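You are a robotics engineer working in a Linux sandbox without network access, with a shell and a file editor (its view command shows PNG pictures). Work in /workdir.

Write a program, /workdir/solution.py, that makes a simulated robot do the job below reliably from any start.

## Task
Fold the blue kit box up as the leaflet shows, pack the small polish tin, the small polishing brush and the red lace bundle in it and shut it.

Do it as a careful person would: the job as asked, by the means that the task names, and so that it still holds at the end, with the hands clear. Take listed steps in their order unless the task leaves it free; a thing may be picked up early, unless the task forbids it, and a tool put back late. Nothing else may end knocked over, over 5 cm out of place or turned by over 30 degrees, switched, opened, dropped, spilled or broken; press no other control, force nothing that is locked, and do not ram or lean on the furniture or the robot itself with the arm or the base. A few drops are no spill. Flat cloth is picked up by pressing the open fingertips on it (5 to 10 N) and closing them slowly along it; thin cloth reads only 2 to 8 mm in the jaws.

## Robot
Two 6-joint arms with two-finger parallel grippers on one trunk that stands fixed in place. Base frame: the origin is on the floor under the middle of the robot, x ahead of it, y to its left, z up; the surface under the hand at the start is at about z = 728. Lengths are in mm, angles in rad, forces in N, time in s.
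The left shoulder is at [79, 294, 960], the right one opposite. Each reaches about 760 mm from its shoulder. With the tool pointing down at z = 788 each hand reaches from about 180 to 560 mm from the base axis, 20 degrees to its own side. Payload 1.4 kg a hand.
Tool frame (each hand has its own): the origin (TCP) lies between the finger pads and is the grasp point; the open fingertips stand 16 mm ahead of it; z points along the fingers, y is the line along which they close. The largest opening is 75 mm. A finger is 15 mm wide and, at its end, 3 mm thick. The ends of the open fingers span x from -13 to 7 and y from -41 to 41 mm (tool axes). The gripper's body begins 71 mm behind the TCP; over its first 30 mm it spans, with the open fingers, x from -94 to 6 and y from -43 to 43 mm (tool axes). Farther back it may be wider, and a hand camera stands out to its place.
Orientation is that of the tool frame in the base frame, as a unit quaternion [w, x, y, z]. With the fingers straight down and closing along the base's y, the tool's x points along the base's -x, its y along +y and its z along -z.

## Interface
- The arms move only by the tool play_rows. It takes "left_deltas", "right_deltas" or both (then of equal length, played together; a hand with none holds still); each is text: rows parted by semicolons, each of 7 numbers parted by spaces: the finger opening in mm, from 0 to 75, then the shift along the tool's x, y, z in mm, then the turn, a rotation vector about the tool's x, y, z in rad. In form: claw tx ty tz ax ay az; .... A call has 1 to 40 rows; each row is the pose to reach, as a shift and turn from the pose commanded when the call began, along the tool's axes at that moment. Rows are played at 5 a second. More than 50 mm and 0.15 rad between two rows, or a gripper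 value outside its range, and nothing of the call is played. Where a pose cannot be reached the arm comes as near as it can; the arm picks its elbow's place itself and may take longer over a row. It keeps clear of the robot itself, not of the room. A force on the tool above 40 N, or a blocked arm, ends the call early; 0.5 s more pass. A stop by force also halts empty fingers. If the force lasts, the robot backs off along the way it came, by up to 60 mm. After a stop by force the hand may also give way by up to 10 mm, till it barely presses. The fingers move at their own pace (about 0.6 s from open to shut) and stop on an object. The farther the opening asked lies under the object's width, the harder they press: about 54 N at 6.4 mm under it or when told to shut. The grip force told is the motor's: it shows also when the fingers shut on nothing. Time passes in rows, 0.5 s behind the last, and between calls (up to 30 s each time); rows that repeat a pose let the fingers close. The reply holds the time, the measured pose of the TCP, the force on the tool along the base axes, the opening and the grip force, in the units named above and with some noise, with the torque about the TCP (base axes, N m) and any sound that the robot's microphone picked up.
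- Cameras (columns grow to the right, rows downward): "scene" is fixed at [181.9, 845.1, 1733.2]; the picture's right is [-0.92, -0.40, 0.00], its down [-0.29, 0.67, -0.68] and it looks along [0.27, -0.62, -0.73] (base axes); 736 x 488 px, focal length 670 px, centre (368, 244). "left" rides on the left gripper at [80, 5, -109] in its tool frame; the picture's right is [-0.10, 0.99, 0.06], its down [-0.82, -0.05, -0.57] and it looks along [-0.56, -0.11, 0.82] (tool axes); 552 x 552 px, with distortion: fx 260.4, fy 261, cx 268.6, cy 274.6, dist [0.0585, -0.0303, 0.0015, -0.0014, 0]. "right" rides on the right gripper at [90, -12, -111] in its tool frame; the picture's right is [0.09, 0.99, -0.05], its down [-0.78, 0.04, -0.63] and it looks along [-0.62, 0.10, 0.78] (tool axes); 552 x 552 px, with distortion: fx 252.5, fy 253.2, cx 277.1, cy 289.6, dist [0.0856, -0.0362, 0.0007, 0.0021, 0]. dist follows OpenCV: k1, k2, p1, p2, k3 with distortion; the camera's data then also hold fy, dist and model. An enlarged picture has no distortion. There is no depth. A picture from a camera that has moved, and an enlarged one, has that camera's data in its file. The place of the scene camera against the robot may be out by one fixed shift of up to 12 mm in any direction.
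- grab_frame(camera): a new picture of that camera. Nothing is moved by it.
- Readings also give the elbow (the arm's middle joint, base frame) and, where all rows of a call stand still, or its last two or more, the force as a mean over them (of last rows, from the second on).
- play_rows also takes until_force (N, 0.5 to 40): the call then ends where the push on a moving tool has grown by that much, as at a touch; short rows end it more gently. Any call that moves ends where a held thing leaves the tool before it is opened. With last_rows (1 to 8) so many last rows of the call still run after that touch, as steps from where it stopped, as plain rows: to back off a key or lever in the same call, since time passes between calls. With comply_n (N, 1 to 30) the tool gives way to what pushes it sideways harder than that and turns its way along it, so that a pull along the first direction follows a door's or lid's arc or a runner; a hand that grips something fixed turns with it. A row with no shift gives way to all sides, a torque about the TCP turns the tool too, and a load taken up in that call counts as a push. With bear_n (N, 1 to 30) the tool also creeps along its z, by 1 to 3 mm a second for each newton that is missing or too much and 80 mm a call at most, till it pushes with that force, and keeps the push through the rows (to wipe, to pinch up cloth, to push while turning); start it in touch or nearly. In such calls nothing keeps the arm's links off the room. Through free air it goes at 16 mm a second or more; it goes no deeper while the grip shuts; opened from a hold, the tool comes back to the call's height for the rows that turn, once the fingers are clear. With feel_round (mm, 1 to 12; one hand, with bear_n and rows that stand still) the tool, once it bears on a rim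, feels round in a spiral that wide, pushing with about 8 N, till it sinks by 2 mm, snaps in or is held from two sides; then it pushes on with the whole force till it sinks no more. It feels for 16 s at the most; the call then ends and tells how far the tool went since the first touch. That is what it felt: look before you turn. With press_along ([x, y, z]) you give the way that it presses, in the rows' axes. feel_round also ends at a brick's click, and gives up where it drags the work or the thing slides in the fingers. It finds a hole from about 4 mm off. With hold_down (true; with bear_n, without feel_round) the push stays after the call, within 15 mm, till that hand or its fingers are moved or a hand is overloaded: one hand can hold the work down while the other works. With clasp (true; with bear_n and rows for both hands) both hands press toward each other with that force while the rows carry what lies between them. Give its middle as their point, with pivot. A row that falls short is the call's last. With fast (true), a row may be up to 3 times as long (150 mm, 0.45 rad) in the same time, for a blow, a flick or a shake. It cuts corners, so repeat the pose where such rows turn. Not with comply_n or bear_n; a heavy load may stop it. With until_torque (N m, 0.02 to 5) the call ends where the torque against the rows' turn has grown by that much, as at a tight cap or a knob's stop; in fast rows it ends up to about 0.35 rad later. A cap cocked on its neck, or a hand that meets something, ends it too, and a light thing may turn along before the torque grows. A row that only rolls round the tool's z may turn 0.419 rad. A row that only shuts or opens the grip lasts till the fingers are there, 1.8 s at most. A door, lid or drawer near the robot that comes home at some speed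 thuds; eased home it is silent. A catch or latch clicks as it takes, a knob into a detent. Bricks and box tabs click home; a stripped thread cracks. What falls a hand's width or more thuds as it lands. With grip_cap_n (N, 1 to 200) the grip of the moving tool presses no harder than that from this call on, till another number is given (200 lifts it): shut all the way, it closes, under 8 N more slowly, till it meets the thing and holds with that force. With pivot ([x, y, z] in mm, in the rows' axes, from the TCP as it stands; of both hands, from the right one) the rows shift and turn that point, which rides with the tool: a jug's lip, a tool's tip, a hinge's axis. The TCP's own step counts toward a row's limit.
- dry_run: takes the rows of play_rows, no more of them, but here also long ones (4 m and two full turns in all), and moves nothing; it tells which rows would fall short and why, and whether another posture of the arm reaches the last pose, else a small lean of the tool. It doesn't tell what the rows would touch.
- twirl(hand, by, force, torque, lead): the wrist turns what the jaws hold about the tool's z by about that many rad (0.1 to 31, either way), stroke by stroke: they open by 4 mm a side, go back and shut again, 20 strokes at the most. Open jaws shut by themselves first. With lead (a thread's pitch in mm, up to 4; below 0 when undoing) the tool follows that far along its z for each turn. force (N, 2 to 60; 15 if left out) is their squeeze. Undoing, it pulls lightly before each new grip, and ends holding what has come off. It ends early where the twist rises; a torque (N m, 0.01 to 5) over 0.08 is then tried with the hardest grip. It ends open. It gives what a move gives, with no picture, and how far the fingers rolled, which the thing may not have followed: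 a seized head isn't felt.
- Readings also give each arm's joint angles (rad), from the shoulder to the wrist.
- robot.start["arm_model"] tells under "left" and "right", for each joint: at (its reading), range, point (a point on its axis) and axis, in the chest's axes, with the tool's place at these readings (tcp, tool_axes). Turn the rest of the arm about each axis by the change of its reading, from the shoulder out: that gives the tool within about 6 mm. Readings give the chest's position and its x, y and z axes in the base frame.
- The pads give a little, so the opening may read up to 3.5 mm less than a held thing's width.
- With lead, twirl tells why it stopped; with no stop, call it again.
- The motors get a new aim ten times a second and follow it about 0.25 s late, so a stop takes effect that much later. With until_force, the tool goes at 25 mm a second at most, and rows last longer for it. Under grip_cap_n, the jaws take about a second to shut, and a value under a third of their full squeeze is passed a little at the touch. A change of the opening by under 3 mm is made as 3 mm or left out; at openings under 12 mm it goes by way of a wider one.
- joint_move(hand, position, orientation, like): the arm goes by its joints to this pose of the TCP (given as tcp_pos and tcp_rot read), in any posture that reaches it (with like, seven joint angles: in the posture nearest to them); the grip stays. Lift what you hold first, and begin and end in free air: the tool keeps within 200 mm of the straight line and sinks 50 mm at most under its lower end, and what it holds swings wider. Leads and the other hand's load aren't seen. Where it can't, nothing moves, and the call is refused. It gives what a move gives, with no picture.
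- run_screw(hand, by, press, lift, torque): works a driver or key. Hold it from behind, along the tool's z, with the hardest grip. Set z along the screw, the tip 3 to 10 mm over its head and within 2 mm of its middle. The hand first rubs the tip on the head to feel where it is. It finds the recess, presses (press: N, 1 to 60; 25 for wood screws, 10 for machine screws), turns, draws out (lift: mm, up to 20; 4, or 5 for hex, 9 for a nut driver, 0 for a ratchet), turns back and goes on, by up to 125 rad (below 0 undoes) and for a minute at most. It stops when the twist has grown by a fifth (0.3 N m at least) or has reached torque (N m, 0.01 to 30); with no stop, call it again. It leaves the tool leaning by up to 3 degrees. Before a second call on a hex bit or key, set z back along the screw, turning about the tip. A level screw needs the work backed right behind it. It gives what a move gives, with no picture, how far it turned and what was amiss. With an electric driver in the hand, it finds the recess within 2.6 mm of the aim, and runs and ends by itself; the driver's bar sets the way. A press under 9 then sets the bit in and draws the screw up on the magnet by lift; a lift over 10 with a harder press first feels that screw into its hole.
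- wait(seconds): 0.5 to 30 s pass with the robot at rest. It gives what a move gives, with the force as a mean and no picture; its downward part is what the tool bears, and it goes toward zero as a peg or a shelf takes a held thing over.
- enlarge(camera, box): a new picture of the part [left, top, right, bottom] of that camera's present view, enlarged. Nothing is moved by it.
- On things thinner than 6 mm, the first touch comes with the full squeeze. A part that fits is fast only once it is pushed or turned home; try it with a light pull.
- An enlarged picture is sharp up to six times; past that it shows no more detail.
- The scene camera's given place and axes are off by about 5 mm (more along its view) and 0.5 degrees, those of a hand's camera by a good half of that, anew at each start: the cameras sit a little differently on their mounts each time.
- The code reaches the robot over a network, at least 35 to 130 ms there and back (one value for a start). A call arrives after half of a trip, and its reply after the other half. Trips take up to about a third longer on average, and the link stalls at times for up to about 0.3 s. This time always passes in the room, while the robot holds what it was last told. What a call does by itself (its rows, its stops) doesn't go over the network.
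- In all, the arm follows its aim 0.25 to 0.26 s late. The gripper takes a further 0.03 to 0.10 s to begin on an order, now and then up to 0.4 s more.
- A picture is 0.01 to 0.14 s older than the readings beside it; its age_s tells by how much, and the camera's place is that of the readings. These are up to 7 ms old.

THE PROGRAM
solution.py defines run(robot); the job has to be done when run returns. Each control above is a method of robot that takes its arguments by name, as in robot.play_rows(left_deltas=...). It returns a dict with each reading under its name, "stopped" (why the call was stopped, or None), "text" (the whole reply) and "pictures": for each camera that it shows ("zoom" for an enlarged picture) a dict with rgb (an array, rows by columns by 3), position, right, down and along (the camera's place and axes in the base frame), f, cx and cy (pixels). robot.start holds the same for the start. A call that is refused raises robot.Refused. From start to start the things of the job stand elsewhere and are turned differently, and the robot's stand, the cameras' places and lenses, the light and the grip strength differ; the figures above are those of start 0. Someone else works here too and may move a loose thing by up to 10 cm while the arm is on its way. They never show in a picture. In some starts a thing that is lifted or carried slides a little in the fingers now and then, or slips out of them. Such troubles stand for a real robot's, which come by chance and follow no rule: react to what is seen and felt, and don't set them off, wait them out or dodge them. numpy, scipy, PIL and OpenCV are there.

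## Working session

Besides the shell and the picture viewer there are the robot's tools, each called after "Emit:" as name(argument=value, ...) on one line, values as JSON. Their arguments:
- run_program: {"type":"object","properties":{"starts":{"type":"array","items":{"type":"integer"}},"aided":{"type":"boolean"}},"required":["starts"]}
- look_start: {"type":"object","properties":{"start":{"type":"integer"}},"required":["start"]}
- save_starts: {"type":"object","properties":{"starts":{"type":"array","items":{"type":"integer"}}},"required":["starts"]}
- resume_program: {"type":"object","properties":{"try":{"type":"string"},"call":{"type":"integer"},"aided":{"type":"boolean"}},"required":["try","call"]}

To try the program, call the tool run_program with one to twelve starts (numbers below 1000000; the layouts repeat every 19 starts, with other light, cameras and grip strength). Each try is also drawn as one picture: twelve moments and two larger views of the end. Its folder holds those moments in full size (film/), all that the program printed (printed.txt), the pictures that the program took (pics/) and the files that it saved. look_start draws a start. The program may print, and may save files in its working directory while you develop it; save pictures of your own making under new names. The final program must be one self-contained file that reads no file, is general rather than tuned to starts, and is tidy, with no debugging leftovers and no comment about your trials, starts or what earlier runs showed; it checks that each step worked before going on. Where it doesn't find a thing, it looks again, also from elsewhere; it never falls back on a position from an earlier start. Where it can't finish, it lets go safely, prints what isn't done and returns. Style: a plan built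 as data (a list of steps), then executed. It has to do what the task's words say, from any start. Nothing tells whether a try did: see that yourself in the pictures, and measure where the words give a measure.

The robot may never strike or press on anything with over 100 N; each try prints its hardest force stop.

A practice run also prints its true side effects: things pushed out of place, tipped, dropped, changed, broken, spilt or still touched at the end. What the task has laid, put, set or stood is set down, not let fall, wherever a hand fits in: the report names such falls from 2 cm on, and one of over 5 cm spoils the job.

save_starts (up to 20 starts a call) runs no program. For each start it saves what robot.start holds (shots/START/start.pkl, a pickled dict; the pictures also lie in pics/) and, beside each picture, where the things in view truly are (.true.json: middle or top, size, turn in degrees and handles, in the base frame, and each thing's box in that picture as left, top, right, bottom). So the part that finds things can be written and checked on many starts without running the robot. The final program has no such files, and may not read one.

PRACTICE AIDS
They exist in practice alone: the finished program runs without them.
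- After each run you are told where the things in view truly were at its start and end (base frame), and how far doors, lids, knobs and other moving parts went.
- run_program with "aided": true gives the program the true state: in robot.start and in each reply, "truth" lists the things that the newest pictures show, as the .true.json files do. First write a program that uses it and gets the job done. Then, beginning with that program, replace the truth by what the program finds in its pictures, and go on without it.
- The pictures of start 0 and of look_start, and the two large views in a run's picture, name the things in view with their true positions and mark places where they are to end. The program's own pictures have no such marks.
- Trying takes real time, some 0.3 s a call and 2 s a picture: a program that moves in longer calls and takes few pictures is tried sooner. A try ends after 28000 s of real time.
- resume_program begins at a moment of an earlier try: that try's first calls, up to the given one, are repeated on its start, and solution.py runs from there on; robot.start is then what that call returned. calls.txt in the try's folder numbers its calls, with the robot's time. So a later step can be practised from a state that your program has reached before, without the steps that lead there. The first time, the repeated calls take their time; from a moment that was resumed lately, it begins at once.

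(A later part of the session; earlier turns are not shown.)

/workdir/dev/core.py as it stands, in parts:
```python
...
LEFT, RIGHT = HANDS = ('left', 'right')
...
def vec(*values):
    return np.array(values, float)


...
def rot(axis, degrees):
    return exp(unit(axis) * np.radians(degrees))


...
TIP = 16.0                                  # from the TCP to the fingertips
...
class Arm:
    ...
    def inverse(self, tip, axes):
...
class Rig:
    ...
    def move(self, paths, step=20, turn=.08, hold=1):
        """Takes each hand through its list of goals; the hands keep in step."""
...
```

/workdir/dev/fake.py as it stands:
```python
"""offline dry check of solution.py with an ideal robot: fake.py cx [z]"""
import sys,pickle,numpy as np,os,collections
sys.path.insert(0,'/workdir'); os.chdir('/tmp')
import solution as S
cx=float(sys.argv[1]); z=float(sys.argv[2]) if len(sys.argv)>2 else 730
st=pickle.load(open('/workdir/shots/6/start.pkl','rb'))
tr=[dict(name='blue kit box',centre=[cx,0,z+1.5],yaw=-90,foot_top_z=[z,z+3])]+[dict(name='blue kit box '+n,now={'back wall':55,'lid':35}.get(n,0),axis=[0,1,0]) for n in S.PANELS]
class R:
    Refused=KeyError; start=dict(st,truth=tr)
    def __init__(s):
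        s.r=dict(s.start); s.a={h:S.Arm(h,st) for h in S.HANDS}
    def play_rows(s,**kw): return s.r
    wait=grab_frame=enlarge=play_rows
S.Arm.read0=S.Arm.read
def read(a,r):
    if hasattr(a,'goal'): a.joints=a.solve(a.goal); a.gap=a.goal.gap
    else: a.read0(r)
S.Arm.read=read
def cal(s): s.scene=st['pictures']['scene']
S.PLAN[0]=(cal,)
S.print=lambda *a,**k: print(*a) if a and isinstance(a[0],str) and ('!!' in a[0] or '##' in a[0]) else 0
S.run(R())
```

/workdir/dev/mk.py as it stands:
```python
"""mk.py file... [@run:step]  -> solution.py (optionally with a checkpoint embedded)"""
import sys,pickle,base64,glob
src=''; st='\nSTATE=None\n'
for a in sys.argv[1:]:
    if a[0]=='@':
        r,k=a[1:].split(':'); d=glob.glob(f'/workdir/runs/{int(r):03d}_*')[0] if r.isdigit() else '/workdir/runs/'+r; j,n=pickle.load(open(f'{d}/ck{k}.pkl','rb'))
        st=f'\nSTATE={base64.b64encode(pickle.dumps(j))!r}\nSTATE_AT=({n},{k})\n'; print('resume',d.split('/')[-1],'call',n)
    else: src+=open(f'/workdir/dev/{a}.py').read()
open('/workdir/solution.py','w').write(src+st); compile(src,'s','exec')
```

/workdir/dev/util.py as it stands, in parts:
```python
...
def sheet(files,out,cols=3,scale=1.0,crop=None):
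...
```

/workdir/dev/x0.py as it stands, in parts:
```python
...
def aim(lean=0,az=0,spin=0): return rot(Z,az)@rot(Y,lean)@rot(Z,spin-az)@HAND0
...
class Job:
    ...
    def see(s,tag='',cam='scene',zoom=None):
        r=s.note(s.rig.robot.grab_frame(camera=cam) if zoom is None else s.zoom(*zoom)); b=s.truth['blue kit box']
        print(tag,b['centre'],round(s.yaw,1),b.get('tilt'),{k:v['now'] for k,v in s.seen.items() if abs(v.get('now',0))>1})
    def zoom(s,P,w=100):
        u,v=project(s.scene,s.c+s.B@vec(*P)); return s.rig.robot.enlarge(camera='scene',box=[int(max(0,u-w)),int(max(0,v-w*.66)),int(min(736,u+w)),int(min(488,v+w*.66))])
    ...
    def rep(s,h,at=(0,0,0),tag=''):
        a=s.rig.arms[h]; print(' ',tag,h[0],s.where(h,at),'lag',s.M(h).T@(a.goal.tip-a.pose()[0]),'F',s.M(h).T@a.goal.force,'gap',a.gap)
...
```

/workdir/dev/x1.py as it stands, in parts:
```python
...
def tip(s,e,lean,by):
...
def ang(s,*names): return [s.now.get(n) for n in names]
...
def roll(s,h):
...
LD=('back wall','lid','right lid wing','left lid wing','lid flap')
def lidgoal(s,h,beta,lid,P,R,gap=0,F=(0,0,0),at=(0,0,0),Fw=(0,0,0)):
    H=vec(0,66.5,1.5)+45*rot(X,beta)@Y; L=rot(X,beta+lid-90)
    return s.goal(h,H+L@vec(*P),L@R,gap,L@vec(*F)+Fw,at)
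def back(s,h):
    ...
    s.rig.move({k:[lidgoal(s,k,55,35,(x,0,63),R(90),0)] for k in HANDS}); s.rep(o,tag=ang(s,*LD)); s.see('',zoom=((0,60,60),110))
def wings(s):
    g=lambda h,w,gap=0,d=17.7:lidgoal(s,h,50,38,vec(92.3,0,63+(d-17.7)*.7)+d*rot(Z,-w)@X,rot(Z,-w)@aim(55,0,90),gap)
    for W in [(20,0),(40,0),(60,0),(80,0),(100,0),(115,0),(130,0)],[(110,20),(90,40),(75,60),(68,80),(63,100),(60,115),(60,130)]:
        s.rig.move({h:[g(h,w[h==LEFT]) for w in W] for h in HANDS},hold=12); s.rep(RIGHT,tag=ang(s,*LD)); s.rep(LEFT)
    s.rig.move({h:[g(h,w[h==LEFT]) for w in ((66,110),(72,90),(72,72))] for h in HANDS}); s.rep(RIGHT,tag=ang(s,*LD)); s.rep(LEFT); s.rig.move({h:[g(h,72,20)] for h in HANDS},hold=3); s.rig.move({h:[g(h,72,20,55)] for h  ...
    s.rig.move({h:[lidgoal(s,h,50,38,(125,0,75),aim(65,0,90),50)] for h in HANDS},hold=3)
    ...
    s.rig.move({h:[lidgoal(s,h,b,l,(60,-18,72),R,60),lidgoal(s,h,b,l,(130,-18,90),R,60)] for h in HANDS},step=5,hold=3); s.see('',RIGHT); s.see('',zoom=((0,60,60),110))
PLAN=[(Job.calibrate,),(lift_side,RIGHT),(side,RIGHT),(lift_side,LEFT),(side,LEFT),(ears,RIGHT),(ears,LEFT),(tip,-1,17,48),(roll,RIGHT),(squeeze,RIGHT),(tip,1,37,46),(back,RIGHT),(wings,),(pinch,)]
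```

Emit:
resume_program(try="034_start6", call=209, aided=true)

```text
start 6: the program ran to its end; ended at 466 s after 18 calls; force stops 0; side effects: none; picture: runs/035_start6/film.png
truly, at the start (base frame, mm): blue kit box middle [394.0, 36.0, 741.0], turned -90.0 degrees; small polish tin middle [453.0, 265.0, 749.0], turned 18.0 degrees; blue kit box inside top [396.0, 36.0, 742.0], turned -90.0 degrees; small polishing brush middle [353.0, 343.0, 750.0], turned 163.0 degrees; red lace bundle middle [319.0, -270.0, 748.0], turned -14.0 degrees; blue kit box right front ear middle [302.0, -83.0, 741.0], turned to -0.0 degrees (shut 90.0, open 0.0); blue kit box wall top middle [279.0, 37.0, 741.0], turned to -0.0 degrees (shut 90.0, open 0.0); blue kit box inner wall middle [254.0, 37.0, 741.0], turned to 0.0 degrees (shut 90.0, open 0.0); blue kit box front wall middle [305.0, 36.0, 741.0], turned to -0.0 degrees (shut 90.0, open 0.0); blue kit box left front ear middle [303.0, 155.0, 741.0], turned to -0.0 degrees (shut 90.0, open 0.0); blue kit box right side middle [393.0, -83.0, 741.0], turned to 0.0 degrees (shut 90.0, open 0.0); blue kit box left side middle [395.0, 155.0, 741.0], turned to 0.0 degrees (shut 90.0, open 0.0); blue kit box left back ear middle [484.0, 154.0, 741.0], turned to 0.0 degrees (shut 90.0, open 0.0); blue kit box right back ear middle [482.0, -84.0, 741.0], turned to 0.0 degrees (shut 90.0, open 0.0); blue kit box back wall middle [483.0, 35.0, 741.0], turned to -0.0 degrees (shut 90.0, open 0.0); blue kit box left lid wing middle [571.0, 143.0, 741.0], turned to 0.0 degrees (shut 90.0, open 0.0)
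truly, at the end (base frame, mm): blue kit box middle [394.0, 38.0, 741.0], turned -90.0 degrees; small polish tin middle [453.0, 265.0, 749.0], turned 18.0 degrees; blue kit box inside top [396.0, 38.0, 742.0], turned -90.0 degrees; small polishing brush middle [353.0, 343.0, 750.0], turned 163.0 degrees; red lace bundle middle [319.0, -270.0, 748.0], turned -14.0 degrees; blue kit box left lid wing middle [486.0, 135.0, 838.0], turned to 70.9 degrees (shut 90.0, open 0.0); blue kit box right lid wing middle [485.0, -60.0, 838.0], turned to 72.1 degrees (shut 90.0, open 0.0); blue kit box left back ear middle [459.0, 109.0, 763.0], turned to 87.3 degrees (shut 90.0, open 0.0); blue kit box right back ear middle [457.0, -34.0, 763.0], turned to 90.1 degrees (shut 90.0, open 0.0); blue kit box left side middle [395.0, 134.0, 763.0], turned to 89.2 degrees (shut 90.0, open 0.0); blue kit box right side middle [394.0, -59.0, 763.0], turned to 89.6 degrees (shut 90.0, open 0.0); blue kit box lid middle [501.0, 37.0, 834.0], turned to 37.6 degrees (shut 90.0, open 0.0); blue kit box lid flap middle [511.0, 37.0, 913.0], turned to -0.0 degrees (shut 90.0, open 0.0); blue kit box back wall middle [477.0, 37.0, 757.0], turned to 45.0 degrees (shut 90.0, open 0.0); blue kit box right front ear middle [331.0, -30.0, 763.0], turned to 89.6 degrees (shut 90.0, open 0.0); blue kit box wall top middle [331.0, 38.0, 786.0], turned to 84.4 degrees (shut 90.0, open 0.0)
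truly, parts that move: blue kit box right front ear turns from 90 (shut) to 0 (open) degrees: -0 at the start, -0 to 89.6 on the way, 89.6 at the end; blue kit box wall top turns from 90 (shut) to 0 (open) degrees: -0 at the start, -0 to 84.4 on the way, 84.4 at the end; blue kit box inner wall turns from 90 (shut) to 0 (open) degrees: 0 at the start, 0 to 94.7 on the way, 94.7 at the end; blue kit box front wall turns from 90 (shut) to 0 (open) degrees: -0 at the start, -0 to 89.4 on the way, 89.4 at the end; blue kit box left front ear turns from 90 (shut) to 0 (open) degrees: -0 at the start, -0 to -0 on the way, -0 at the end; blue kit box right side turns from 90 (shut) to 0 (open) degrees: 0 at the start, 0 to 89.7 on the way, 89.6 at the end; blue kit box left side turns from 90 (shut) to 0 (open) degrees: 0 at the start, 0 to 89.3 on the way, 89.2 at the end; blue kit box left back ear turns from 90 (shut) to 0 (open) degrees: 0 at the start, 0 to 90.1 on the way, 87.3 at the end
## 12 wings
  [50.0, 37.8, 128.1, 1.2, -0.0] r [75.1 82.8 99.5] lag [ 5.8  1.3 -0.1] F [0. 0. 0.] gap 2.2
   l [112.6 100.3  99.3] lag [-2.6 -2.7 -0.4] F [0. 0. 0.] gap 2.2
  [48.1, 39.1, 59.0, 129.8, -0.0] r [99.6 78.7 98.4] lag [1.6 3.6 1.1] F [0. 0. 0.] gap 2.2
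   l [85.4 82.8 98.2] lag [-4.5  1.3  1.2] F [0. 0. 0.] gap 2.2
  [48.5, 38.6, 70.5, 73.7, -0.0] r [95.1 77.9 97.4] lag [2.6 2.9 2.1] F [0. 0. 0.] gap 2.2
   l [101.1  83.9  98.6] lag [-3.3 -3.1  1. ] F [0. 0. 0.] gap 2.2
  [46.5, 37.6, 70.6, 73.1, -0.0] r [108.3  47.3 130.3] lag [ 1.  -1.  -3.5] F [0. 0. 0.] gap 20.2
## 13 pinch
  (70, [44.9, 36.9, 70.6, 73.1, -0.0]) r [ 99.7  95.2 106.2] lag [2.6 4.8 1.6] F [-0.6  0.   0. ] gap 50.2
  (90, [44.9, 36.9, 70.6, 73.1, -0.0]) r [ 86.   93.2 107.5] lag [7.8 4.7 0.4] F [-2. -0.  0.] gap 50.2
  (105, [44.7, 40.8, 72.0, 69.7, -0.0]) r [ 84.5  84.4 108. ] lag [2.3 1.3 0.4] F [-2.9  0.   0. ] gap 36.5
  (120, [44.1, 40.9, 73.1, 70.2, -0.0]) r [ 84.1  86.6 107.1] lag [-4.9 -0.5  1.3] F [-2.6 -0.   0. ] gap 36.5
  (135, [42.0, 42.8, 74.4, 70.5, -0.0]) r [ 84.2  91.1 106. ] lag [-12.   -3.3   2.3] F [-2.1  0.   0. ] gap 36.5
  (148, [39.5, 45.1, 74.9, 70.7, -0.0]) r [ 83.3  94.3 104.2] lag [-15.6  -3.9   4. ] F [-1.6 -0.   0. ] gap 36.5
  [38.8, 53.8, 77.2, 70.9, -0.0] r [ 82.2 101.8  97.8] lag [-30.2 -10.9  10.4] F [0. 0. 0.] gap 36.2
 [394.0, 38.0, 741.0] -90.0 0 {'left lid wing': 70.9, 'right lid wing': 72.1, 'left back ear': 87.3, 'right back ear': 90.1, 'left side': 89.2, 'right side': 89.6, 'lid': 37.6, 'back wall': 45.0, 'right front ear': 89.6, 'wall top': 84.4}
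 [394.0, 38.0, 741.0] -90.0 0 {'left lid wing': 70.9, 'right lid wing': 72.1, 'left back ear': 87.3, 'right back ear': 90.1, 'left side': 89.2, 'right side': 89.6, 'lid': 37.6, 'back wall': 45.0, 'right front ear': 89.6, 'wall top': 84.4}
```

```bash
cd /workdir/dev; grep -l joint_move old/* *.py; python3 - <<'E'
s=open('x1.py').read()
a=s.index('def wings'); b=s.index('PLAN=')
s=s[:a]+'''def sync(s,h):
    a=s.rig.arms[h]; print('before',(a.inverse(*a.command)-a.joints)*1e3,a.sense); p,R=a.command
    r=s.rig.read(s.rig.robot.joint_move(hand=h,position=(p-TIP*R[:,2]).tolist(),orientation=np.roll(Rotation.from_matrix(R).as_quat(),1).tolist()))
    print('after',(a.inverse(*a.command)-a.joints)*1e3,r['stopped'],[l for l in r['text'].split('\\n') if not l.startswith(('left_','right_','chest'))])
BL=(48,38)
def squash(s,h,w,F=3):
    d=np.interp(w,(90,130),(24,29)); P=vec(92.3,0,72)+rot(Z,-w)@vec(d,1.5,0); gap=50 if w<100 else 2-P[1]
    return lidgoal(s,h,*BL,P+[0,gap/2,0],aim(65,0,90),gap,(-F*np.sin(np.radians(w)),0,0))
def wing(s,h):
    g=lambda w,gap=0,d=17.7:lidgoal(s,h,*BL,vec(92.3,0,63+(d-17.7)*.7)+d*rot(Z,-w)@X,rot(Z,-w)@aim(55,0,90),gap)
    s.rig.move({h:[g(w) for w in (0,20,40,60,80,100,120)]},hold=10); s.rep(h,tag=ang(s,*LD))
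    s.rig.move({h:[g(w) for w in (100,80,66)]}); s.rig.move({h:[g(66,16)]},hold=3)
    s.rig.move({h:[g(66,16,55),lidgoal(s,h,*BL,(135,-30,85),aim(60,-30,60),30),lidgoal(s,h,*BL,(125,0,75),aim(65,0,90),50)]},hold=3); sync(s,h)
    for w in 60,75,90,105,120,135:
        s.rig.move({h:[squash(s,h,w,min(3,(w-60)/15))]},step=5,hold=2); s.rep(h,tag=(w,ang(s,*LD)))
def pinch(s):
    R=aim(65,0,90)
    s.rig.move({h:[squash(s,h,148)] for h in HANDS},step=5,hold=2); s.rep(RIGHT,tag=ang(s,*LD))
    s.rig.move({h:[lidgoal(s,h,*BL,(52,-7,72),R,16)] for h in HANDS},step=5,hold=15); s.rep(RIGHT,tag=ang(s,*LD)); s.rep(LEFT)
    s.rig.move({h:[lidgoal(s,h,*BL,(60,-18,72),R,60),lidgoal(s,h,*BL,(130,-18,90),R,60)] for h in HANDS},step=5,hold=3); s.see('',RIGHT); s.see('',zoom=((0,60,60),110))
'''+s[b:].replace('(wings,)','(wing,RIGHT),(wing,LEFT)')
open('x1.py','w').write(s)
E
sed -i 's/wait=grab_frame=/wait=joint_move=grab_frame=/; s/s.r=dict(s.start);/s.r=dict(s.start,stopped=None);/' fake.py
python3 mk.py core flat x0 x1; for c in 395; do python3 fake.py $c|sed -n '/## 11/,$p'; done; python3 mk.py core flat x0 x1 @34:12
```

```text
old/e2.py
old/e3.py
## 11 back right
## 12 wing right
## 13 wing left
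## 14 pinch
resume 034_start6 call 209
```

Emit:
resume_program(try="034_start6", call=209, aided=true)

```text
start 6: the program ran to its end; ended at 486 s after 29 calls; force stops 0; side effects: none; picture: runs/036_start6/film.png
truly, at the start (base frame, mm): blue kit box middle [394.0, 36.0, 741.0], turned -90.0 degrees; small polish tin middle [453.0, 265.0, 749.0], turned 18.0 degrees; blue kit box inside top [396.0, 36.0, 742.0], turned -90.0 degrees; small polishing brush middle [353.0, 343.0, 750.0], turned 163.0 degrees; red lace bundle middle [319.0, -270.0, 748.0], turned -14.0 degrees; blue kit box right front ear middle [302.0, -83.0, 741.0], turned to -0.0 degrees (shut 90.0, open 0.0); blue kit box wall top middle [279.0, 37.0, 741.0], turned to -0.0 degrees (shut 90.0, open 0.0); blue kit box inner wall middle [254.0, 37.0, 741.0], turned to 0.0 degrees (shut 90.0, open 0.0); blue kit box front wall middle [305.0, 36.0, 741.0], turned to -0.0 degrees (shut 90.0, open 0.0); blue kit box left front ear middle [303.0, 155.0, 741.0], turned to -0.0 degrees (shut 90.0, open 0.0); blue kit box right side middle [393.0, -83.0, 741.0], turned to 0.0 degrees (shut 90.0, open 0.0); blue kit box left side middle [395.0, 155.0, 741.0], turned to 0.0 degrees (shut 90.0, open 0.0); blue kit box left back ear middle [484.0, 154.0, 741.0], turned to 0.0 degrees (shut 90.0, open 0.0); blue kit box right back ear middle [482.0, -84.0, 741.0], turned to 0.0 degrees (shut 90.0, open 0.0); blue kit box back wall middle [483.0, 35.0, 741.0], turned to -0.0 degrees (shut 90.0, open 0.0); blue kit box left lid wing middle [571.0, 143.0, 741.0], turned to 0.0 degrees (shut 90.0, open 0.0)
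truly, at the end (base frame, mm): blue kit box middle [351.0, 80.0, 741.0], turned -121.0 degrees; small polish tin middle [453.0, 265.0, 749.0], turned 18.0 degrees; blue kit box inside top [352.0, 79.0, 742.0], turned -121.0 degrees; small polishing brush middle [353.0, 343.0, 750.0], turned 163.0 degrees; red lace bundle middle [319.0, -270.0, 748.0], turned -14.0 degrees; blue kit box left lid wing middle [486.0, 118.0, 837.0], turned to 56.5 degrees (shut 90.0, open 0.0); blue kit box right lid wing middle [383.0, -53.0, 838.0], turned to 68.3 degrees (shut 90.0, open 0.0); blue kit box left back ear middle [443.0, 109.0, 763.0], turned to 87.2 degrees (shut 90.0, open 0.0); blue kit box left side middle [400.0, 163.0, 763.0], turned to 89.2 degrees (shut 90.0, open 0.0); blue kit box lid flap middle [458.0, 17.0, 911.0], turned to -0.0 degrees (shut 90.0, open 0.0); blue kit box lid middle [446.0, 24.0, 832.0], turned to 36.7 degrees (shut 90.0, open 0.0); blue kit box right back ear middle [369.0, -13.0, 763.0], turned to 90.0 degrees (shut 90.0, open 0.0); blue kit box back wall middle [422.0, 38.0, 756.0], turned to 43.2 degrees (shut 90.0, open 0.0); blue kit box wall top middle [296.0, 113.0, 786.0], turned to 84.4 degrees (shut 90.0, open 0.0); blue kit box inner wall middle [299.0, 111.0, 764.0], turned to 94.7 degrees (shut 90.0, open 0.0); blue kit box front wall middle [293.0, 114.0, 763.0], turned to 89.4 degrees (shut 90.0, open 0.0)
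truly, parts that move: blue kit box right front ear turns from 90 (shut) to 0 (open) degrees: -0 at the start, -0 to 89.6 on the way, 89.6 at the end; blue kit box wall top turns from 90 (shut) to 0 (open) degrees: -0 at the start, -0 to 84.4 on the way, 84.4 at the end; blue kit box inner wall turns from 90 (shut) to 0 (open) degrees: 0 at the start, 0 to 94.7 on the way, 94.7 at the end; blue kit box front wall turns from 90 (shut) to 0 (open) degrees: -0 at the start, -0 to 89.4 on the way, 89.4 at the end; blue kit box left front ear turns from 90 (shut) to 0 (open) degrees: -0 at the start, -0 to -0 on the way, -0 at the end; blue kit box right side turns from 90 (shut) to 0 (open) degrees: 0 at the start, 0 to 89.6 on the way, 89.6 at the end; blue kit box left side turns from 90 (shut) to 0 (open) degrees: 0 at the start, 0 to 89.2 on the way, 89.2 at the end; blue kit box left back ear turns from 90 (shut) to 0 (open) degrees: 0 at the start, 0 to 87.5 on the way, 87.2 at the end
, -3.2, -0.0] r [ 78.5  86.7 100.9] lag [ 5.  -1.  -2.1] F [0. 0. 0.] gap 2.2
before [ -8.6  19.7 -15.5  16.1  19.3  15.7] [-1.  1. -1.  1.  1.  1.]
after [ -8.6  19.7 -15.5  10.1  19.3  11.7] None ['clock: 435.7']
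  (60, [49.7, 37.7, 68.4, -3.5, -0.0]) r [105.6 108.1 110.2] lag [ 0.  -1.5 -3.8] F [0. 0. 0.] gap 50.2
  (75, [49.7, 37.5, 68.4, 1.0, -0.0]) r [ 98.8 102.7 106.8] lag [ 1.2  1.2 -0.2] F [-1. -0.  0.] gap 50.2
  (90, [49.8, 37.5, 68.4, 5.5, -0.0]) r [ 91.2 100.5 104.5] lag [2.6 2.1 2.2] F [-2. -0.  0.] gap 50.2
  (105, [49.8, 37.4, 68.4, 7.2, -0.0]) r [ 79.3  87.2 109.1] lag [ 7.7  2.8 -1.5] F [-2.9  0.   0. ] gap 27.1
  (120, [49.9, 37.4, 68.4, 7.5, -0.0]) r [ 75.1  86.5 109.6] lag [ 4.6  3.7 -2. ] F [-2.6 -0.   0. ] gap 27.1
  (135, [49.8, 37.5, 68.4, 5.8, -0.0]) r [ 73.3  92.3 108.5] lag [-0.5 -0.4 -1.1] F [-2.1  0.   0. ] gap 23.0
## 13 wing left
  [48.1, 35.3, 68.3, 128.0, -0.0] l [89.3 82.  94.8] lag [-5.8  3.7  4.1] F [0. 0. 0.] gap 2.2
before [  5.2  17.9 -18.1   8.6 -14.5  -6.5] [ 1.  1. -1.  1. -1. -1.]
after [  5.2  17.9 -18.1   8.6 -14.5  -6.5] None ['clock: 465.7']
  (60, [41.9, 35.5, 68.3, 66.7, -0.0]) l [106.6 108.7 106.6] lag [-1.  -2.1 -0.2] F [0. 0. 0.] gap 50.2
  (75, [41.9, 35.5, 68.3, 66.7, -0.0]) l [ 97.2 104.  102.3] lag [ 2.8 -0.2  4.3] F [-1.  0.  0.] gap 50.2
  (90, [41.9, 35.5, 68.3, 66.7, -0.0]) l [ 86.  101.6 106. ] lag [7.8 1.1 0.7] F [-2.  0.  0.] gap 50.2
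  (105, [45.1, 37.8, 68.3, 60.2, -0.0]) l [ 78.7  88.9 106.8] lag [8.4 1.  0.7] F [-2.9 -0.   0. ] gap 27.1
  (120, [45.2, 37.6, 68.3, 60.2, -0.0]) l [ 72.1  87.6 106.1] lag [7.6 2.7 1.4] F [-2.6  0.   0. ] gap 27.1
  (135, [45.5, 37.4, 68.3, 56.6, -0.0]) l [ 67.2  89.2 107.6] lag [ 5.6  2.6 -0.2] F [-2.1 -0.   0. ] gap 23.0
## 14 pinch
  [44.5, 36.1, 68.3, 55.1, -0.0] r [ 65.2  93.8 109.9] lag [ 3.3  0.5 -2.6] F [-1.6 -0.   0. ] gap 19.2
  [43.2, 36.7, 68.3, 54.1, -0.0] r [ 51.5  96.  110.8] lag [ 0.5 -1.3 -3.5] F [0. 0. 0.] gap 16.1
   l [ 52.7  95.1 107. ] lag [-0.7 -0.4  0.3] F [0. 0. 0.] gap 16.3
 [351.0, 80.0, 741.0] -120.7 0 {'left lid wing': 56.5, 'right lid wing': 68.3, 'left back ear': 87.2, 'left side': 89.2, 'lid': 36.7, 'right back ear': 90.0, 'back wall': 43.2, 'wall top': 84.4, 'inner wall': 94.7, 'front wall': 89.4}
 [351.0, 80.0, 741.0] -120.7 0 {'left lid wing': 56.5, 'right lid wing': 68.3, 'left back ear': 87.2, 'left side': 89.2, 'lid': 36.7, 'right back ear': 90.0, 'back wall': 43.2, 'wall top': 84.4, 'inner wall': 94.7, 'front wall': 89.4}
```

```bash
cd /workdir/dev; cat > x2.py <<'E'
def wing2(s,h):
    g=lambda w,gap=0,d=17.7:lidgoal(s,h,*BL,vec(92.3,0,63+(d-17.7)*.7)+d*rot(Z,-w)@X,rot(Z,-w)@aim(55,0,90),gap)
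    s.rig.move({h:[g(w) for w in (0,20,40,60,80,100,120)]},hold=10); s.rep(h,tag=ang(s,*LD))
    s.rig.move({h:[g(w) for w in (100,80,66)]}); s.rig.move({h:[g(66,16)]},hold=3)
    s.rig.move({h:[g(66,16,55),lidgoal(s,h,*BL,(135,-30,85),aim(60,-30,60),30),lidgoal(s,h,*BL,(125,0,75),aim(65,0,90),50)]},hold=3); sync(s,h)
def wing3(s,h):
    for w in 60,70,80,90:
        s.rig.move({h:[squash(s,h,w,min(3,(w-60)/15))]},step=5,hold=2); s.rep(h,tag=(w,ang(s,*LD))); s.rig.robot.grab_frame(camera=h); s.zoom((95,90,110),60)
PLAN=PLAN[:12]+[(wing2,RIGHT),(wing3,RIGHT)]
E
python3 mk.py core flat x0 x1 x2 @34:12
```

```text
resume 034_start6 call 209
```

Emit:
resume_program(try="034_start6", call=209, aided=true)

```text
start 6: the program ran to its end; ended at 443 s after 18 calls; force stops 0; side effects: kit box lid is still touched; kit box right dust is still touched; kit box left dust is still touched; picture: runs/037_start6/film.png
truly, at the start (base frame, mm): blue kit box middle [394.0, 36.0, 741.0], turned -90.0 degrees; small polish tin middle [453.0, 265.0, 749.0], turned 18.0 degrees; blue kit box inside top [396.0, 36.0, 742.0], turned -90.0 degrees; small polishing brush middle [353.0, 343.0, 750.0], turned 163.0 degrees; red lace bundle middle [319.0, -270.0, 748.0], turned -14.0 degrees; blue kit box right front ear middle [302.0, -83.0, 741.0], turned to -0.0 degrees (shut 90.0, open 0.0); blue kit box wall top middle [279.0, 37.0, 741.0], turned to -0.0 degrees (shut 90.0, open 0.0); blue kit box inner wall middle [254.0, 37.0, 741.0], turned to 0.0 degrees (shut 90.0, open 0.0); blue kit box front wall middle [305.0, 36.0, 741.0], turned to -0.0 degrees (shut 90.0, open 0.0); blue kit box left front ear middle [303.0, 155.0, 741.0], turned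 to -0.0 degrees (shut 90.0, open 0.0); blue kit box right side middle [393.0, -83.0, 741.0], turned to 0.0 degrees (shut 90.0, open 0.0); blue kit box left side middle [395.0, 155.0, 741.0], turned to 0.0 degrees (shut 90.0, open 0.0); blue kit box left back ear middle [484.0, 154.0, 741.0], turned to 0.0 degrees (shut 90.0, open 0.0); blue kit box right back ear middle [482.0, -84.0, 741.0], turned to 0.0 degrees (shut 90.0, open 0.0); blue kit box back wall middle [483.0, 35.0, 741.0], turned to -0.0 degrees (shut 90.0, open 0.0); blue kit box left lid wing middle [571.0, 143.0, 741.0], turned to 0.0 degrees (shut 90.0, open 0.0)
truly, at the end (base frame, mm): blue kit box middle [380.0, 45.0, 743.0], turned -96.0 degrees; small polish tin middle [453.0, 265.0, 749.0], turned 18.0 degrees; blue kit box inside top [381.0, 45.0, 745.0], turned -96.0 degrees; red lace bundle middle [319.0, -270.0, 748.0], turned -14.0 degrees; blue kit box left lid wing middle [486.0, 142.0, 845.0], turned to 5.2 degrees (shut 90.0, open 0.0); blue kit box right lid wing middle [450.0, -62.0, 843.0], turned to 68.4 degrees (shut 90.0, open 0.0); blue kit box left back ear middle [451.0, 109.0, 768.0], turned to 87.5 degrees (shut 90.0, open 0.0); blue kit box lid middle [476.0, 34.0, 841.0], turned to 37.5 degrees (shut 90.0, open 0.0); blue kit box right back ear middle [434.0, -33.0, 766.0], turned to 90.3 degrees (shut 90.0, open 0.0); blue kit box left side middle [389.0, 141.0, 767.0], turned to 89.2 degrees (shut 90.0, open 0.0); blue kit box lid flap middle [478.0, 32.0, 921.0], turned to -0.0 degrees (shut 90.0, open 0.0); blue kit box back wall middle [460.0, 36.0, 762.0], turned to 49.8 degrees (shut 90.0, open 0.0); blue kit box right side middle [369.0, -51.0, 765.0], turned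 to 89.6 degrees (shut 90.0, open 0.0); blue kit box wall top middle [316.0, 51.0, 787.0], turned to 84.4 degrees (shut 90.0, open 0.0); blue kit box inner wall middle [320.0, 51.0, 766.0], turned to 94.7 degrees (shut 90.0, open 0.0); blue kit box front wall middle [313.0, 52.0, 764.0], turned to 89.4 degrees (shut 90.0, open 0.0)
truly, parts that move: blue kit box right front ear turns from 90 (shut) to 0 (open) degrees: -0 at the start, -0 to 89.6 on the way, 89.6 at the end; blue kit box wall top turns from 90 (shut) to 0 (open) degrees: -0 at the start, -0 to 84.4 on the way, 84.4 at the end; blue kit box inner wall turns from 90 (shut) to 0 (open) degrees: 0 at the start, 0 to 94.7 on the way, 94.7 at the end; blue kit box front wall turns from 90 (shut) to 0 (open) degrees: -0 at the start, -0 to 89.4 on the way, 89.4 at the end; blue kit box left front ear turns from 90 (shut) to 0 (open) degrees: -0 at the start, -0 to -0 on the way, -0 at the end; blue kit box right side turns from 90 (shut) to 0 (open) degrees: 0 at the start, 0 to 89.6 on the way, 89.6 at the end; blue kit box left side turns from 90 (shut) to 0 (open) degrees: 0 at the start, 0 to 89.2 on the way, 89.2 at the end; blue kit box left back ear turns from 90 (shut) to 0 (open) degrees: 0 at the start, 0 to 87.5 on the way, 87.5 at the end
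## 12 wing2 right
  [49.4, 37.1, 122.9, -3.2, -0.0] r [ 78.5  86.7 100.9] lag [ 5.  -1.  -2.1] F [0. 0. 0.] gap 2.2
before [ -8.6  18.7 -15.5  16.1  21.3  16.7] [-1.  1. -1.  1.  1.  1.]
after [ -6.6  18.7 -15.5  10.1  19.3   9.7] None ['clock: 435.7']
## 13 wing3 right
  (60, [49.6, 37.7, 68.4, -3.6, -0.0]) r [106.1 106.7 109. ] lag [-0.5 -0.1 -2.6] F [0. 0. 0.] gap 50.2
  (70, [49.7, 37.6, 68.4, -0.9, -0.0]) r [101.  105.2 109. ] lag [ 0.9 -0.6 -2.4] F [-0.6  0.   0. ] gap 50.2
  (80, [49.7, 37.5, 68.4, 3.5, -0.0]) r [ 95.9 101.1 106.2] lag [2.  2.1 0.4] F [-1.3  0.   0. ] gap 50.2
  (90, [49.8, 37.5, 68.4, 5.2, -0.0]) r [ 92.1 101.5 106.2] lag [1.7 1.2 0.5] F [-2. -0.  0.] gap 50.2
```

```bash
cd /workdir/dev; cat > last.py <<'E'
import sys,glob
from util import *
d=sorted(glob.glob('/workdir/runs/*'))[-1] if len(sys.argv)<5 else glob.glob('/workdir/runs/%03d_*'%int(sys.argv[4]))[0]
f=sorted(glob.glob(d+'/pics/*.png'))[-int(sys.argv[1]):]; print(d,[x.split('/')[-1] for x in f])
sheet(f,'/tmp/s.png',int(sys.argv[2]),float(sys.argv[3]))
E
python3 last.py 8 4 .6
```

```text
/workdir/runs/037_start6 ['268_right.png', '269_zoom.png', '271_right.png', '272_zoom.png', '274_right.png', '275_zoom.png', '277_right.png', '278_zoom.png']
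```

View /tmp/s.png

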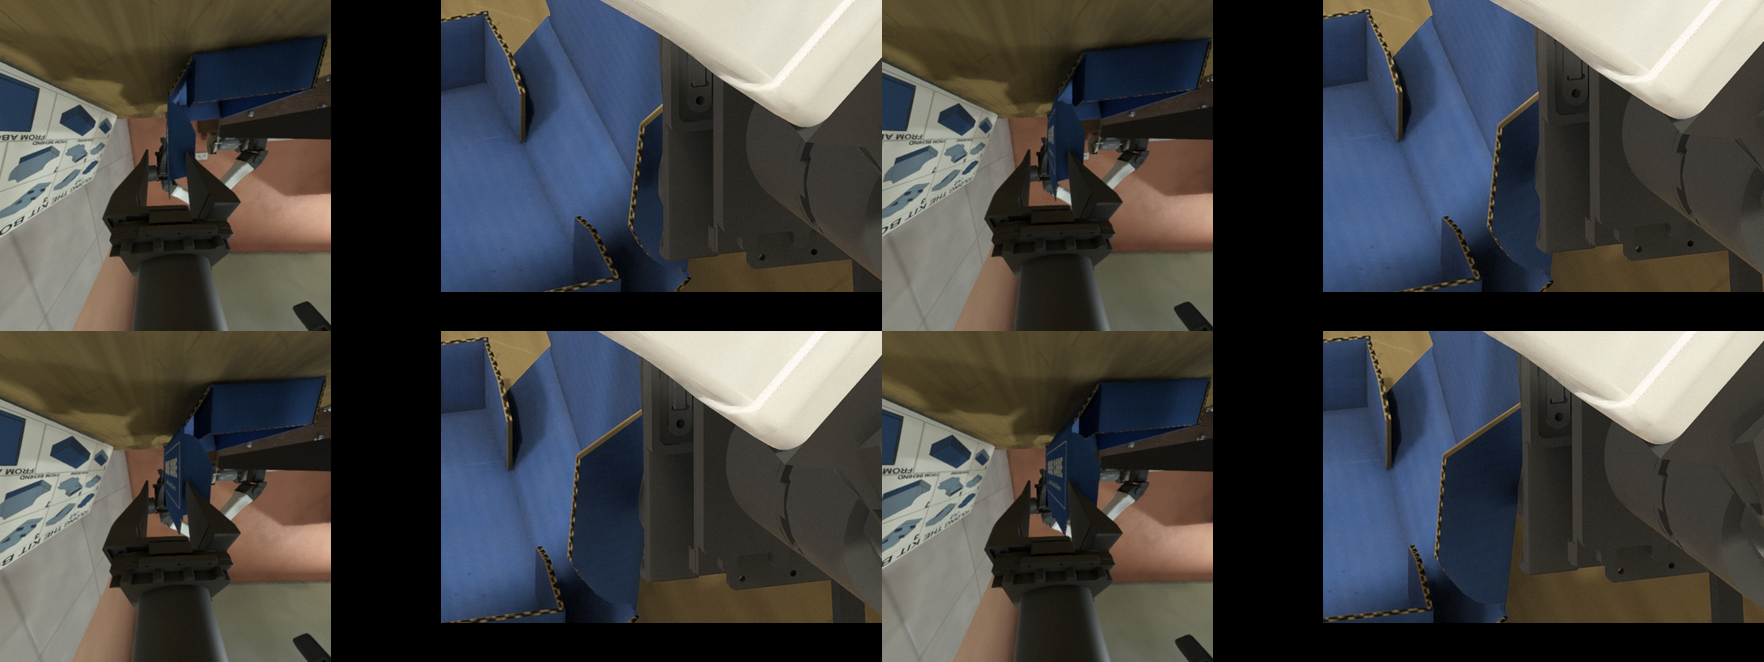

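```bash
cd /workdir/dev
python3 - <<'E'
s=open('x1.py').read()
a=s.index('def wing('); b=s.index('PLAN=')
s=s[:a]+'''def wg(s,h,w,gap=0,d=17.7): return lidgoal(s,h,*BL,vec(92.3,0,63+(d-17.7)*.7)+d*rot(Z,-w)@X,rot(Z,-w)@aim(55,0,90),gap)
def fg(s,h,f=0,gap=0,out=0):
    R=rot(X,f)@aim(40,0,90); return lidgoal(s,h,*BL,vec(45,0,123)+14*rot(X,f)@Z-out*R[:,2],R,gap)
def wings(s):
    for W in [(20,0),(40,0),(60,0),(80,0),(100,0),(125,0)],[(110,20),(90,40),(75,60),(68,80),(63,100),(60,125)]:
        s.rig.move({h:[wg(s,h,w[h==LEFT]) for w in W] for h in HANDS},hold=10); s.rep(RIGHT,tag=ang(s,*LD))
    s.rig.move({h:[wg(s,h,w[h==LEFT]) for w in ((66,110),(68,90),(68,68))] for h in HANDS})
    h=LEFT; s.rig.move({h:[wg(s,h,68,16)]},hold=3); s.rig.move({h:[wg(s,h,68,16,60),lidgoal(s,h,*BL,(140,-20,170),aim(45,-20,70),40)]})
def takeflap(s,h):
    s.rig.move({h:[fg(s,h,0,40,60),fg(s,h,0,40)]}); s.rig.move({h:[fg(s,h)]},hold=4); s.rep(h,tag=ang(s,*LD))
def pinch(s,h):
    R=aim(65,0,90)
    if h==RIGHT: s.rig.move({h:[wg(s,h,68,16)]},hold=3); s.rig.move({h:[wg(s,h,68,16,55),lidgoal(s,h,*BL,(135,-30,85),aim(60,-30,60),30)]})
    else: s.rig.move({h:[fg(s,h,0,30)]},hold=3); s.rig.move({h:[fg(s,h,0,30,60),lidgoal(s,h,*BL,(150,0,150),R,50)]})
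    s.rig.move({h:[lidgoal(s,h,*BL,(125,0,75),R,50)]},hold=3)
    for w in 60,75,90,105,120,135,148:
        s.rig.move({h:[squash(s,h,w,min(3,(w-60)/15))]},step=5,hold=2); s.rep(h,tag=(w,ang(s,*LD)))
    s.rig.move({h:[lidgoal(s,h,*BL,(52,-7,72),R,16)]},step=5,hold=15); s.rep(h,tag=ang(s,*LD))
    s.rig.move({h:[lidgoal(s,h,*BL,(60,-18,72),R,60),lidgoal(s,h,*BL,(130,-18,90),R,60),lidgoal(s,h,*BL,(150,0,170),R,50)]},step=8,hold=3); s.see('',h)
'''+s[b:].replace('(wing,RIGHT),(wing,LEFT),(pinch,)','(wings,),(takeflap,LEFT),(pinch,RIGHT),(takeflap,RIGHT),(pinch,LEFT)')
open('x1.py','w').write(s)
E
python3 mk.py core flat x0 x1; for c in 395 425; do python3 fake.py $c|sed -n '/## 11/,$p'; done; python3 mk.py core flat x0 x1 @34:12
```

```text
## 11 back right
## 12 wings
## 13 takeflap left
## 14 pinch right
## 15 takeflap right
## 16 pinch left
## 11 back right
## 12 wings
## 13 takeflap left
  !! left body 211 table 192 [-0.29, 1.15, 0.24, 1.58, -0.68, -1.19]
## 14 pinch right
## 15 takeflap right
  !! right body 211 table 169 [0.29, 1.15, 0.24, 1.58, 0.68, 1.19]
## 16 pinch left
  !! left body 211 table 136 [-0.23, 1.05, 0.41, 1.53, -0.76, -1.26]
resume 034_start6 call 209
```

Emit:
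resume_program(try="034_start6", call=209, aided=true)

```text
start 6: the program crashed; ended at 508 s after 36 calls; force stops 0; side effects: kit box flap is still touched; picture: runs/038_start6/film.png
truly, at the start (base frame, mm): blue kit box middle [394.0, 36.0, 741.0], turned -90.0 degrees; small polish tin middle [453.0, 265.0, 749.0], turned 18.0 degrees; blue kit box inside top [396.0, 36.0, 742.0], turned -90.0 degrees; small polishing brush middle [353.0, 343.0, 750.0], turned 163.0 degrees; red lace bundle middle [319.0, -270.0, 748.0], turned -14.0 degrees; blue kit box right front ear middle [302.0, -83.0, 741.0], turned to -0.0 degrees (shut 90.0, open 0.0); blue kit box wall top middle [279.0, 37.0, 741.0], turned to -0.0 degrees (shut 90.0, open 0.0); blue kit box inner wall middle [254.0, 37.0, 741.0], turned to 0.0 degrees (shut 90.0, open 0.0); blue kit box front wall middle [305.0, 36.0, 741.0], turned to -0.0 degrees (shut 90.0, open 0.0); blue kit box left front ear middle [303.0, 155.0, 741.0], turned to -0.0 degrees (shut 90.0, open 0.0); blue kit box right side middle [393.0, -83.0, 741.0], turned to 0.0 degrees (shut 90.0, open 0.0); blue kit box left side middle [395.0, 155.0, 741.0], turned to 0.0 degrees (shut 90.0, open 0.0); blue kit box left back ear middle [484.0, 154.0, 741.0], turned to 0.0 degrees (shut 90.0, open 0.0); blue kit box right back ear middle [482.0, -84.0, 741.0], turned to 0.0 degrees (shut 90.0, open 0.0); blue kit box back wall middle [483.0, 35.0, 741.0], turned to -0.0 degrees (shut 90.0, open 0.0); blue kit box left lid wing middle [571.0, 143.0, 741.0], turned to 0.0 degrees (shut 90.0, open 0.0)
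truly, at the end (base frame, mm): blue kit box middle [376.0, 30.0, 741.0], turned -91.0 degrees; small polish tin middle [453.0, 265.0, 749.0], turned 18.0 degrees; blue kit box inside top [378.0, 30.0, 743.0], turned -91.0 degrees; small polishing brush middle [353.0, 343.0, 750.0], turned 163.0 degrees; red lace bundle middle [319.0, -270.0, 748.0], turned -14.0 degrees; blue kit box lid flap middle [492.0, 29.0, 911.0], turned to 2.2 degrees (shut 90.0, open 0.0); blue kit box right lid wing middle [467.0, -69.0, 837.0], turned to 69.4 degrees (shut 90.0, open 0.0); blue kit box lid middle [484.0, 29.0, 832.0], turned to 42.3 degrees (shut 90.0, open 0.0); blue kit box left lid wing middle [470.0, 127.0, 836.0], turned to 69.6 degrees (shut 90.0, open 0.0); blue kit box right back ear middle [438.0, -42.0, 764.0], turned to 90.1 degrees (shut 90.0, open 0.0); blue kit box back wall middle [460.0, 29.0, 756.0], turned to 41.1 degrees (shut 90.0, open 0.0); blue kit box right side middle [375.0, -67.0, 764.0], turned to 89.6 degrees (shut 90.0, open 0.0); blue kit box left back ear middle [441.0, 100.0, 764.0], turned to 87.3 degrees (shut 90.0, open 0.0); blue kit box left side middle [377.0, 127.0, 763.0], turned to 89.2 degrees (shut 90.0, open 0.0); blue kit box wall top middle [313.0, 31.0, 786.0], turned to 84.4 degrees (shut 90.0, open 0.0); blue kit box right front ear middle [312.0, -37.0, 764.0], turned to 89.6 degrees (shut 90.0, open 0.0)
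truly, parts that move: blue kit box right front ear turns from 90 (shut) to 0 (open) degrees: -0 at the start, -0 to 89.6 on the way, 89.6 at the end; blue kit box wall top turns from 90 (shut) to 0 (open) degrees: -0 at the start, -0 to 84.4 on the way, 84.4 at the end; blue kit box inner wall turns from 90 (shut) to 0 (open) degrees: 0 at the start, 0 to 94.7 on the way, 94.7 at the end; blue kit box front wall turns from 90 (shut) to 0 (open) degrees: -0 at the start, -0 to 89.4 on the way, 89.4 at the end; blue kit box left front ear turns from 90 (shut) to 0 (open) degrees: -0 at the start, -0 to -0 on the way, -0 at the end; blue kit box right side turns from 90 (shut) to 0 (open) degrees: 0 at the start, 0 to 89.6 on the way, 89.6 at the end; blue kit box left side turns from 90 (shut) to 0 (open) degrees: 0 at the start, 0 to 89.2 on the way, 89.2 at the end; blue kit box left back ear turns from 90 (shut) to 0 (open) degrees: 0 at the start, 0 to 87.5 on the way, 87.3 at the end
 2.4, 'left lid wing': 69.5, 'lid': 42.2, 'right lid wing': 69.4, 'left back ear': 87.4, 'back wall': 42.2, 'left side': 89.2, 'right back ear': 90.2, 'wall top': 84.4, 'right side': 89.6, 'inner wall': 94.7}
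## 15 takeflap right
  [43.4, 41.9, 69.4, 69.5, 1.0] r [ 44.5 108.7 170.9] lag [ 0.5 -2.5  0.7] F [0. 0. 0.] gap 2.2
## 16 pinch left
  !! left body 259 table 136 [0.09, 0.87, 1.02, 1.55, -1.14, -1.73]
  (60, [43.2, 42.3, 69.4, 69.5, 1.0]) l [106.2 105.6 104.1] lag [-0.6  1.   2.3] F [0. 0. 0.] gap 50.2
  (75, [43.2, 42.3, 69.4, 74.6, 1.0]) l [ 99.7 105.  104.5] lag [ 0.2 -1.2  2.1] F [-1.  0.  0.] gap 50.2
  (90, [43.1, 42.4, 69.4, 88.9, 0.9]) l [ 92.3 102.7 105. ] lag [ 1.5 -0.1  1.7] F [-2.  0.  0.] gap 50.2
  (105, [42.2, 43.0, 69.4, 94.0, 0.9]) l [ 85.6  88.4 106.2] lag [1.4 1.5 1.4] F [-2.9  0.   0. ] gap 27.1
  (120, [41.3, 43.1, 69.4, 94.8, 1.3]) l [ 81.1  89.8 105.8] lag [-1.3  0.4  1.7] F [-2.6  0.   0. ] gap 27.1
  (135, [40.5, 43.4, 69.4, 95.8, 1.6]) l [ 78.2  90.6 105. ] lag [-5.4  1.2  2.5] F [-2.1 -0.   0. ] gap 23.0
  (148, [40.1, 42.9, 69.4, 106.3, 2.3]) l [ 74.6  93.9 106.3] lag [-6.1  0.4  0.9] F [-1.6  0.   0. ] gap 19.2
  [37.3, 47.7, 69.4, 110.8, 3.3] l [ 67.8  97.7 100. ] lag [-15.8  -3.    7.2] F [0. 0. 0.] gap 16.3
  !! left body 251 table 59 [0.09, 0.88, 0.94, 1.63, -1.14, -1.73]
Traceback (most recent call last):
  File "solution.py", line 433, in run
    print('##',k,f.__name__,*args); f(job,*args)
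                                    ~^^^^^^^^^^^
  File "solution.py", line 563, in pinch
    s.rig.move({h:[lidgoal(s,h,*BL,(60,-18,72),R,60),lidgoal(s,h,*BL,(130,-18,90),R,60),lidgoal(s,h,*BL,(150,0,170),R,50)]},step=8,hold=3); s.see('',h)
    ~~~~~~~~~~^^^^^^^^^^^^^^^^^^^^^^^^^^^^^^^^^^^^^^^^^^^^^^^^^^^^^^^^^^^^^^^^^^^^^^^^^^^^^^^^^^^^^^^^^^^^^^^^^^^^^^^^^^^^^^^^^^^^^^^^^^^^
  File "solution.py", line 235, in move
    self.play(orders)
    ~~~~~~~~~^^^^^^^^
  File "solution.py", line 428, in play
    pl(o)
    ~~^^^
  File "solution.py", line 259, in play
    raise Failed(f'a move was cut short ({reply["stopped"] or short[0]})')
<run_path>.Failed: a move was cut short (left hand out of reach, approached as far as the arm can: row 22 (row 22: joint 4 at its end (1 is at the shoulder); short by 8.0 mm and 0.0 rad))
```

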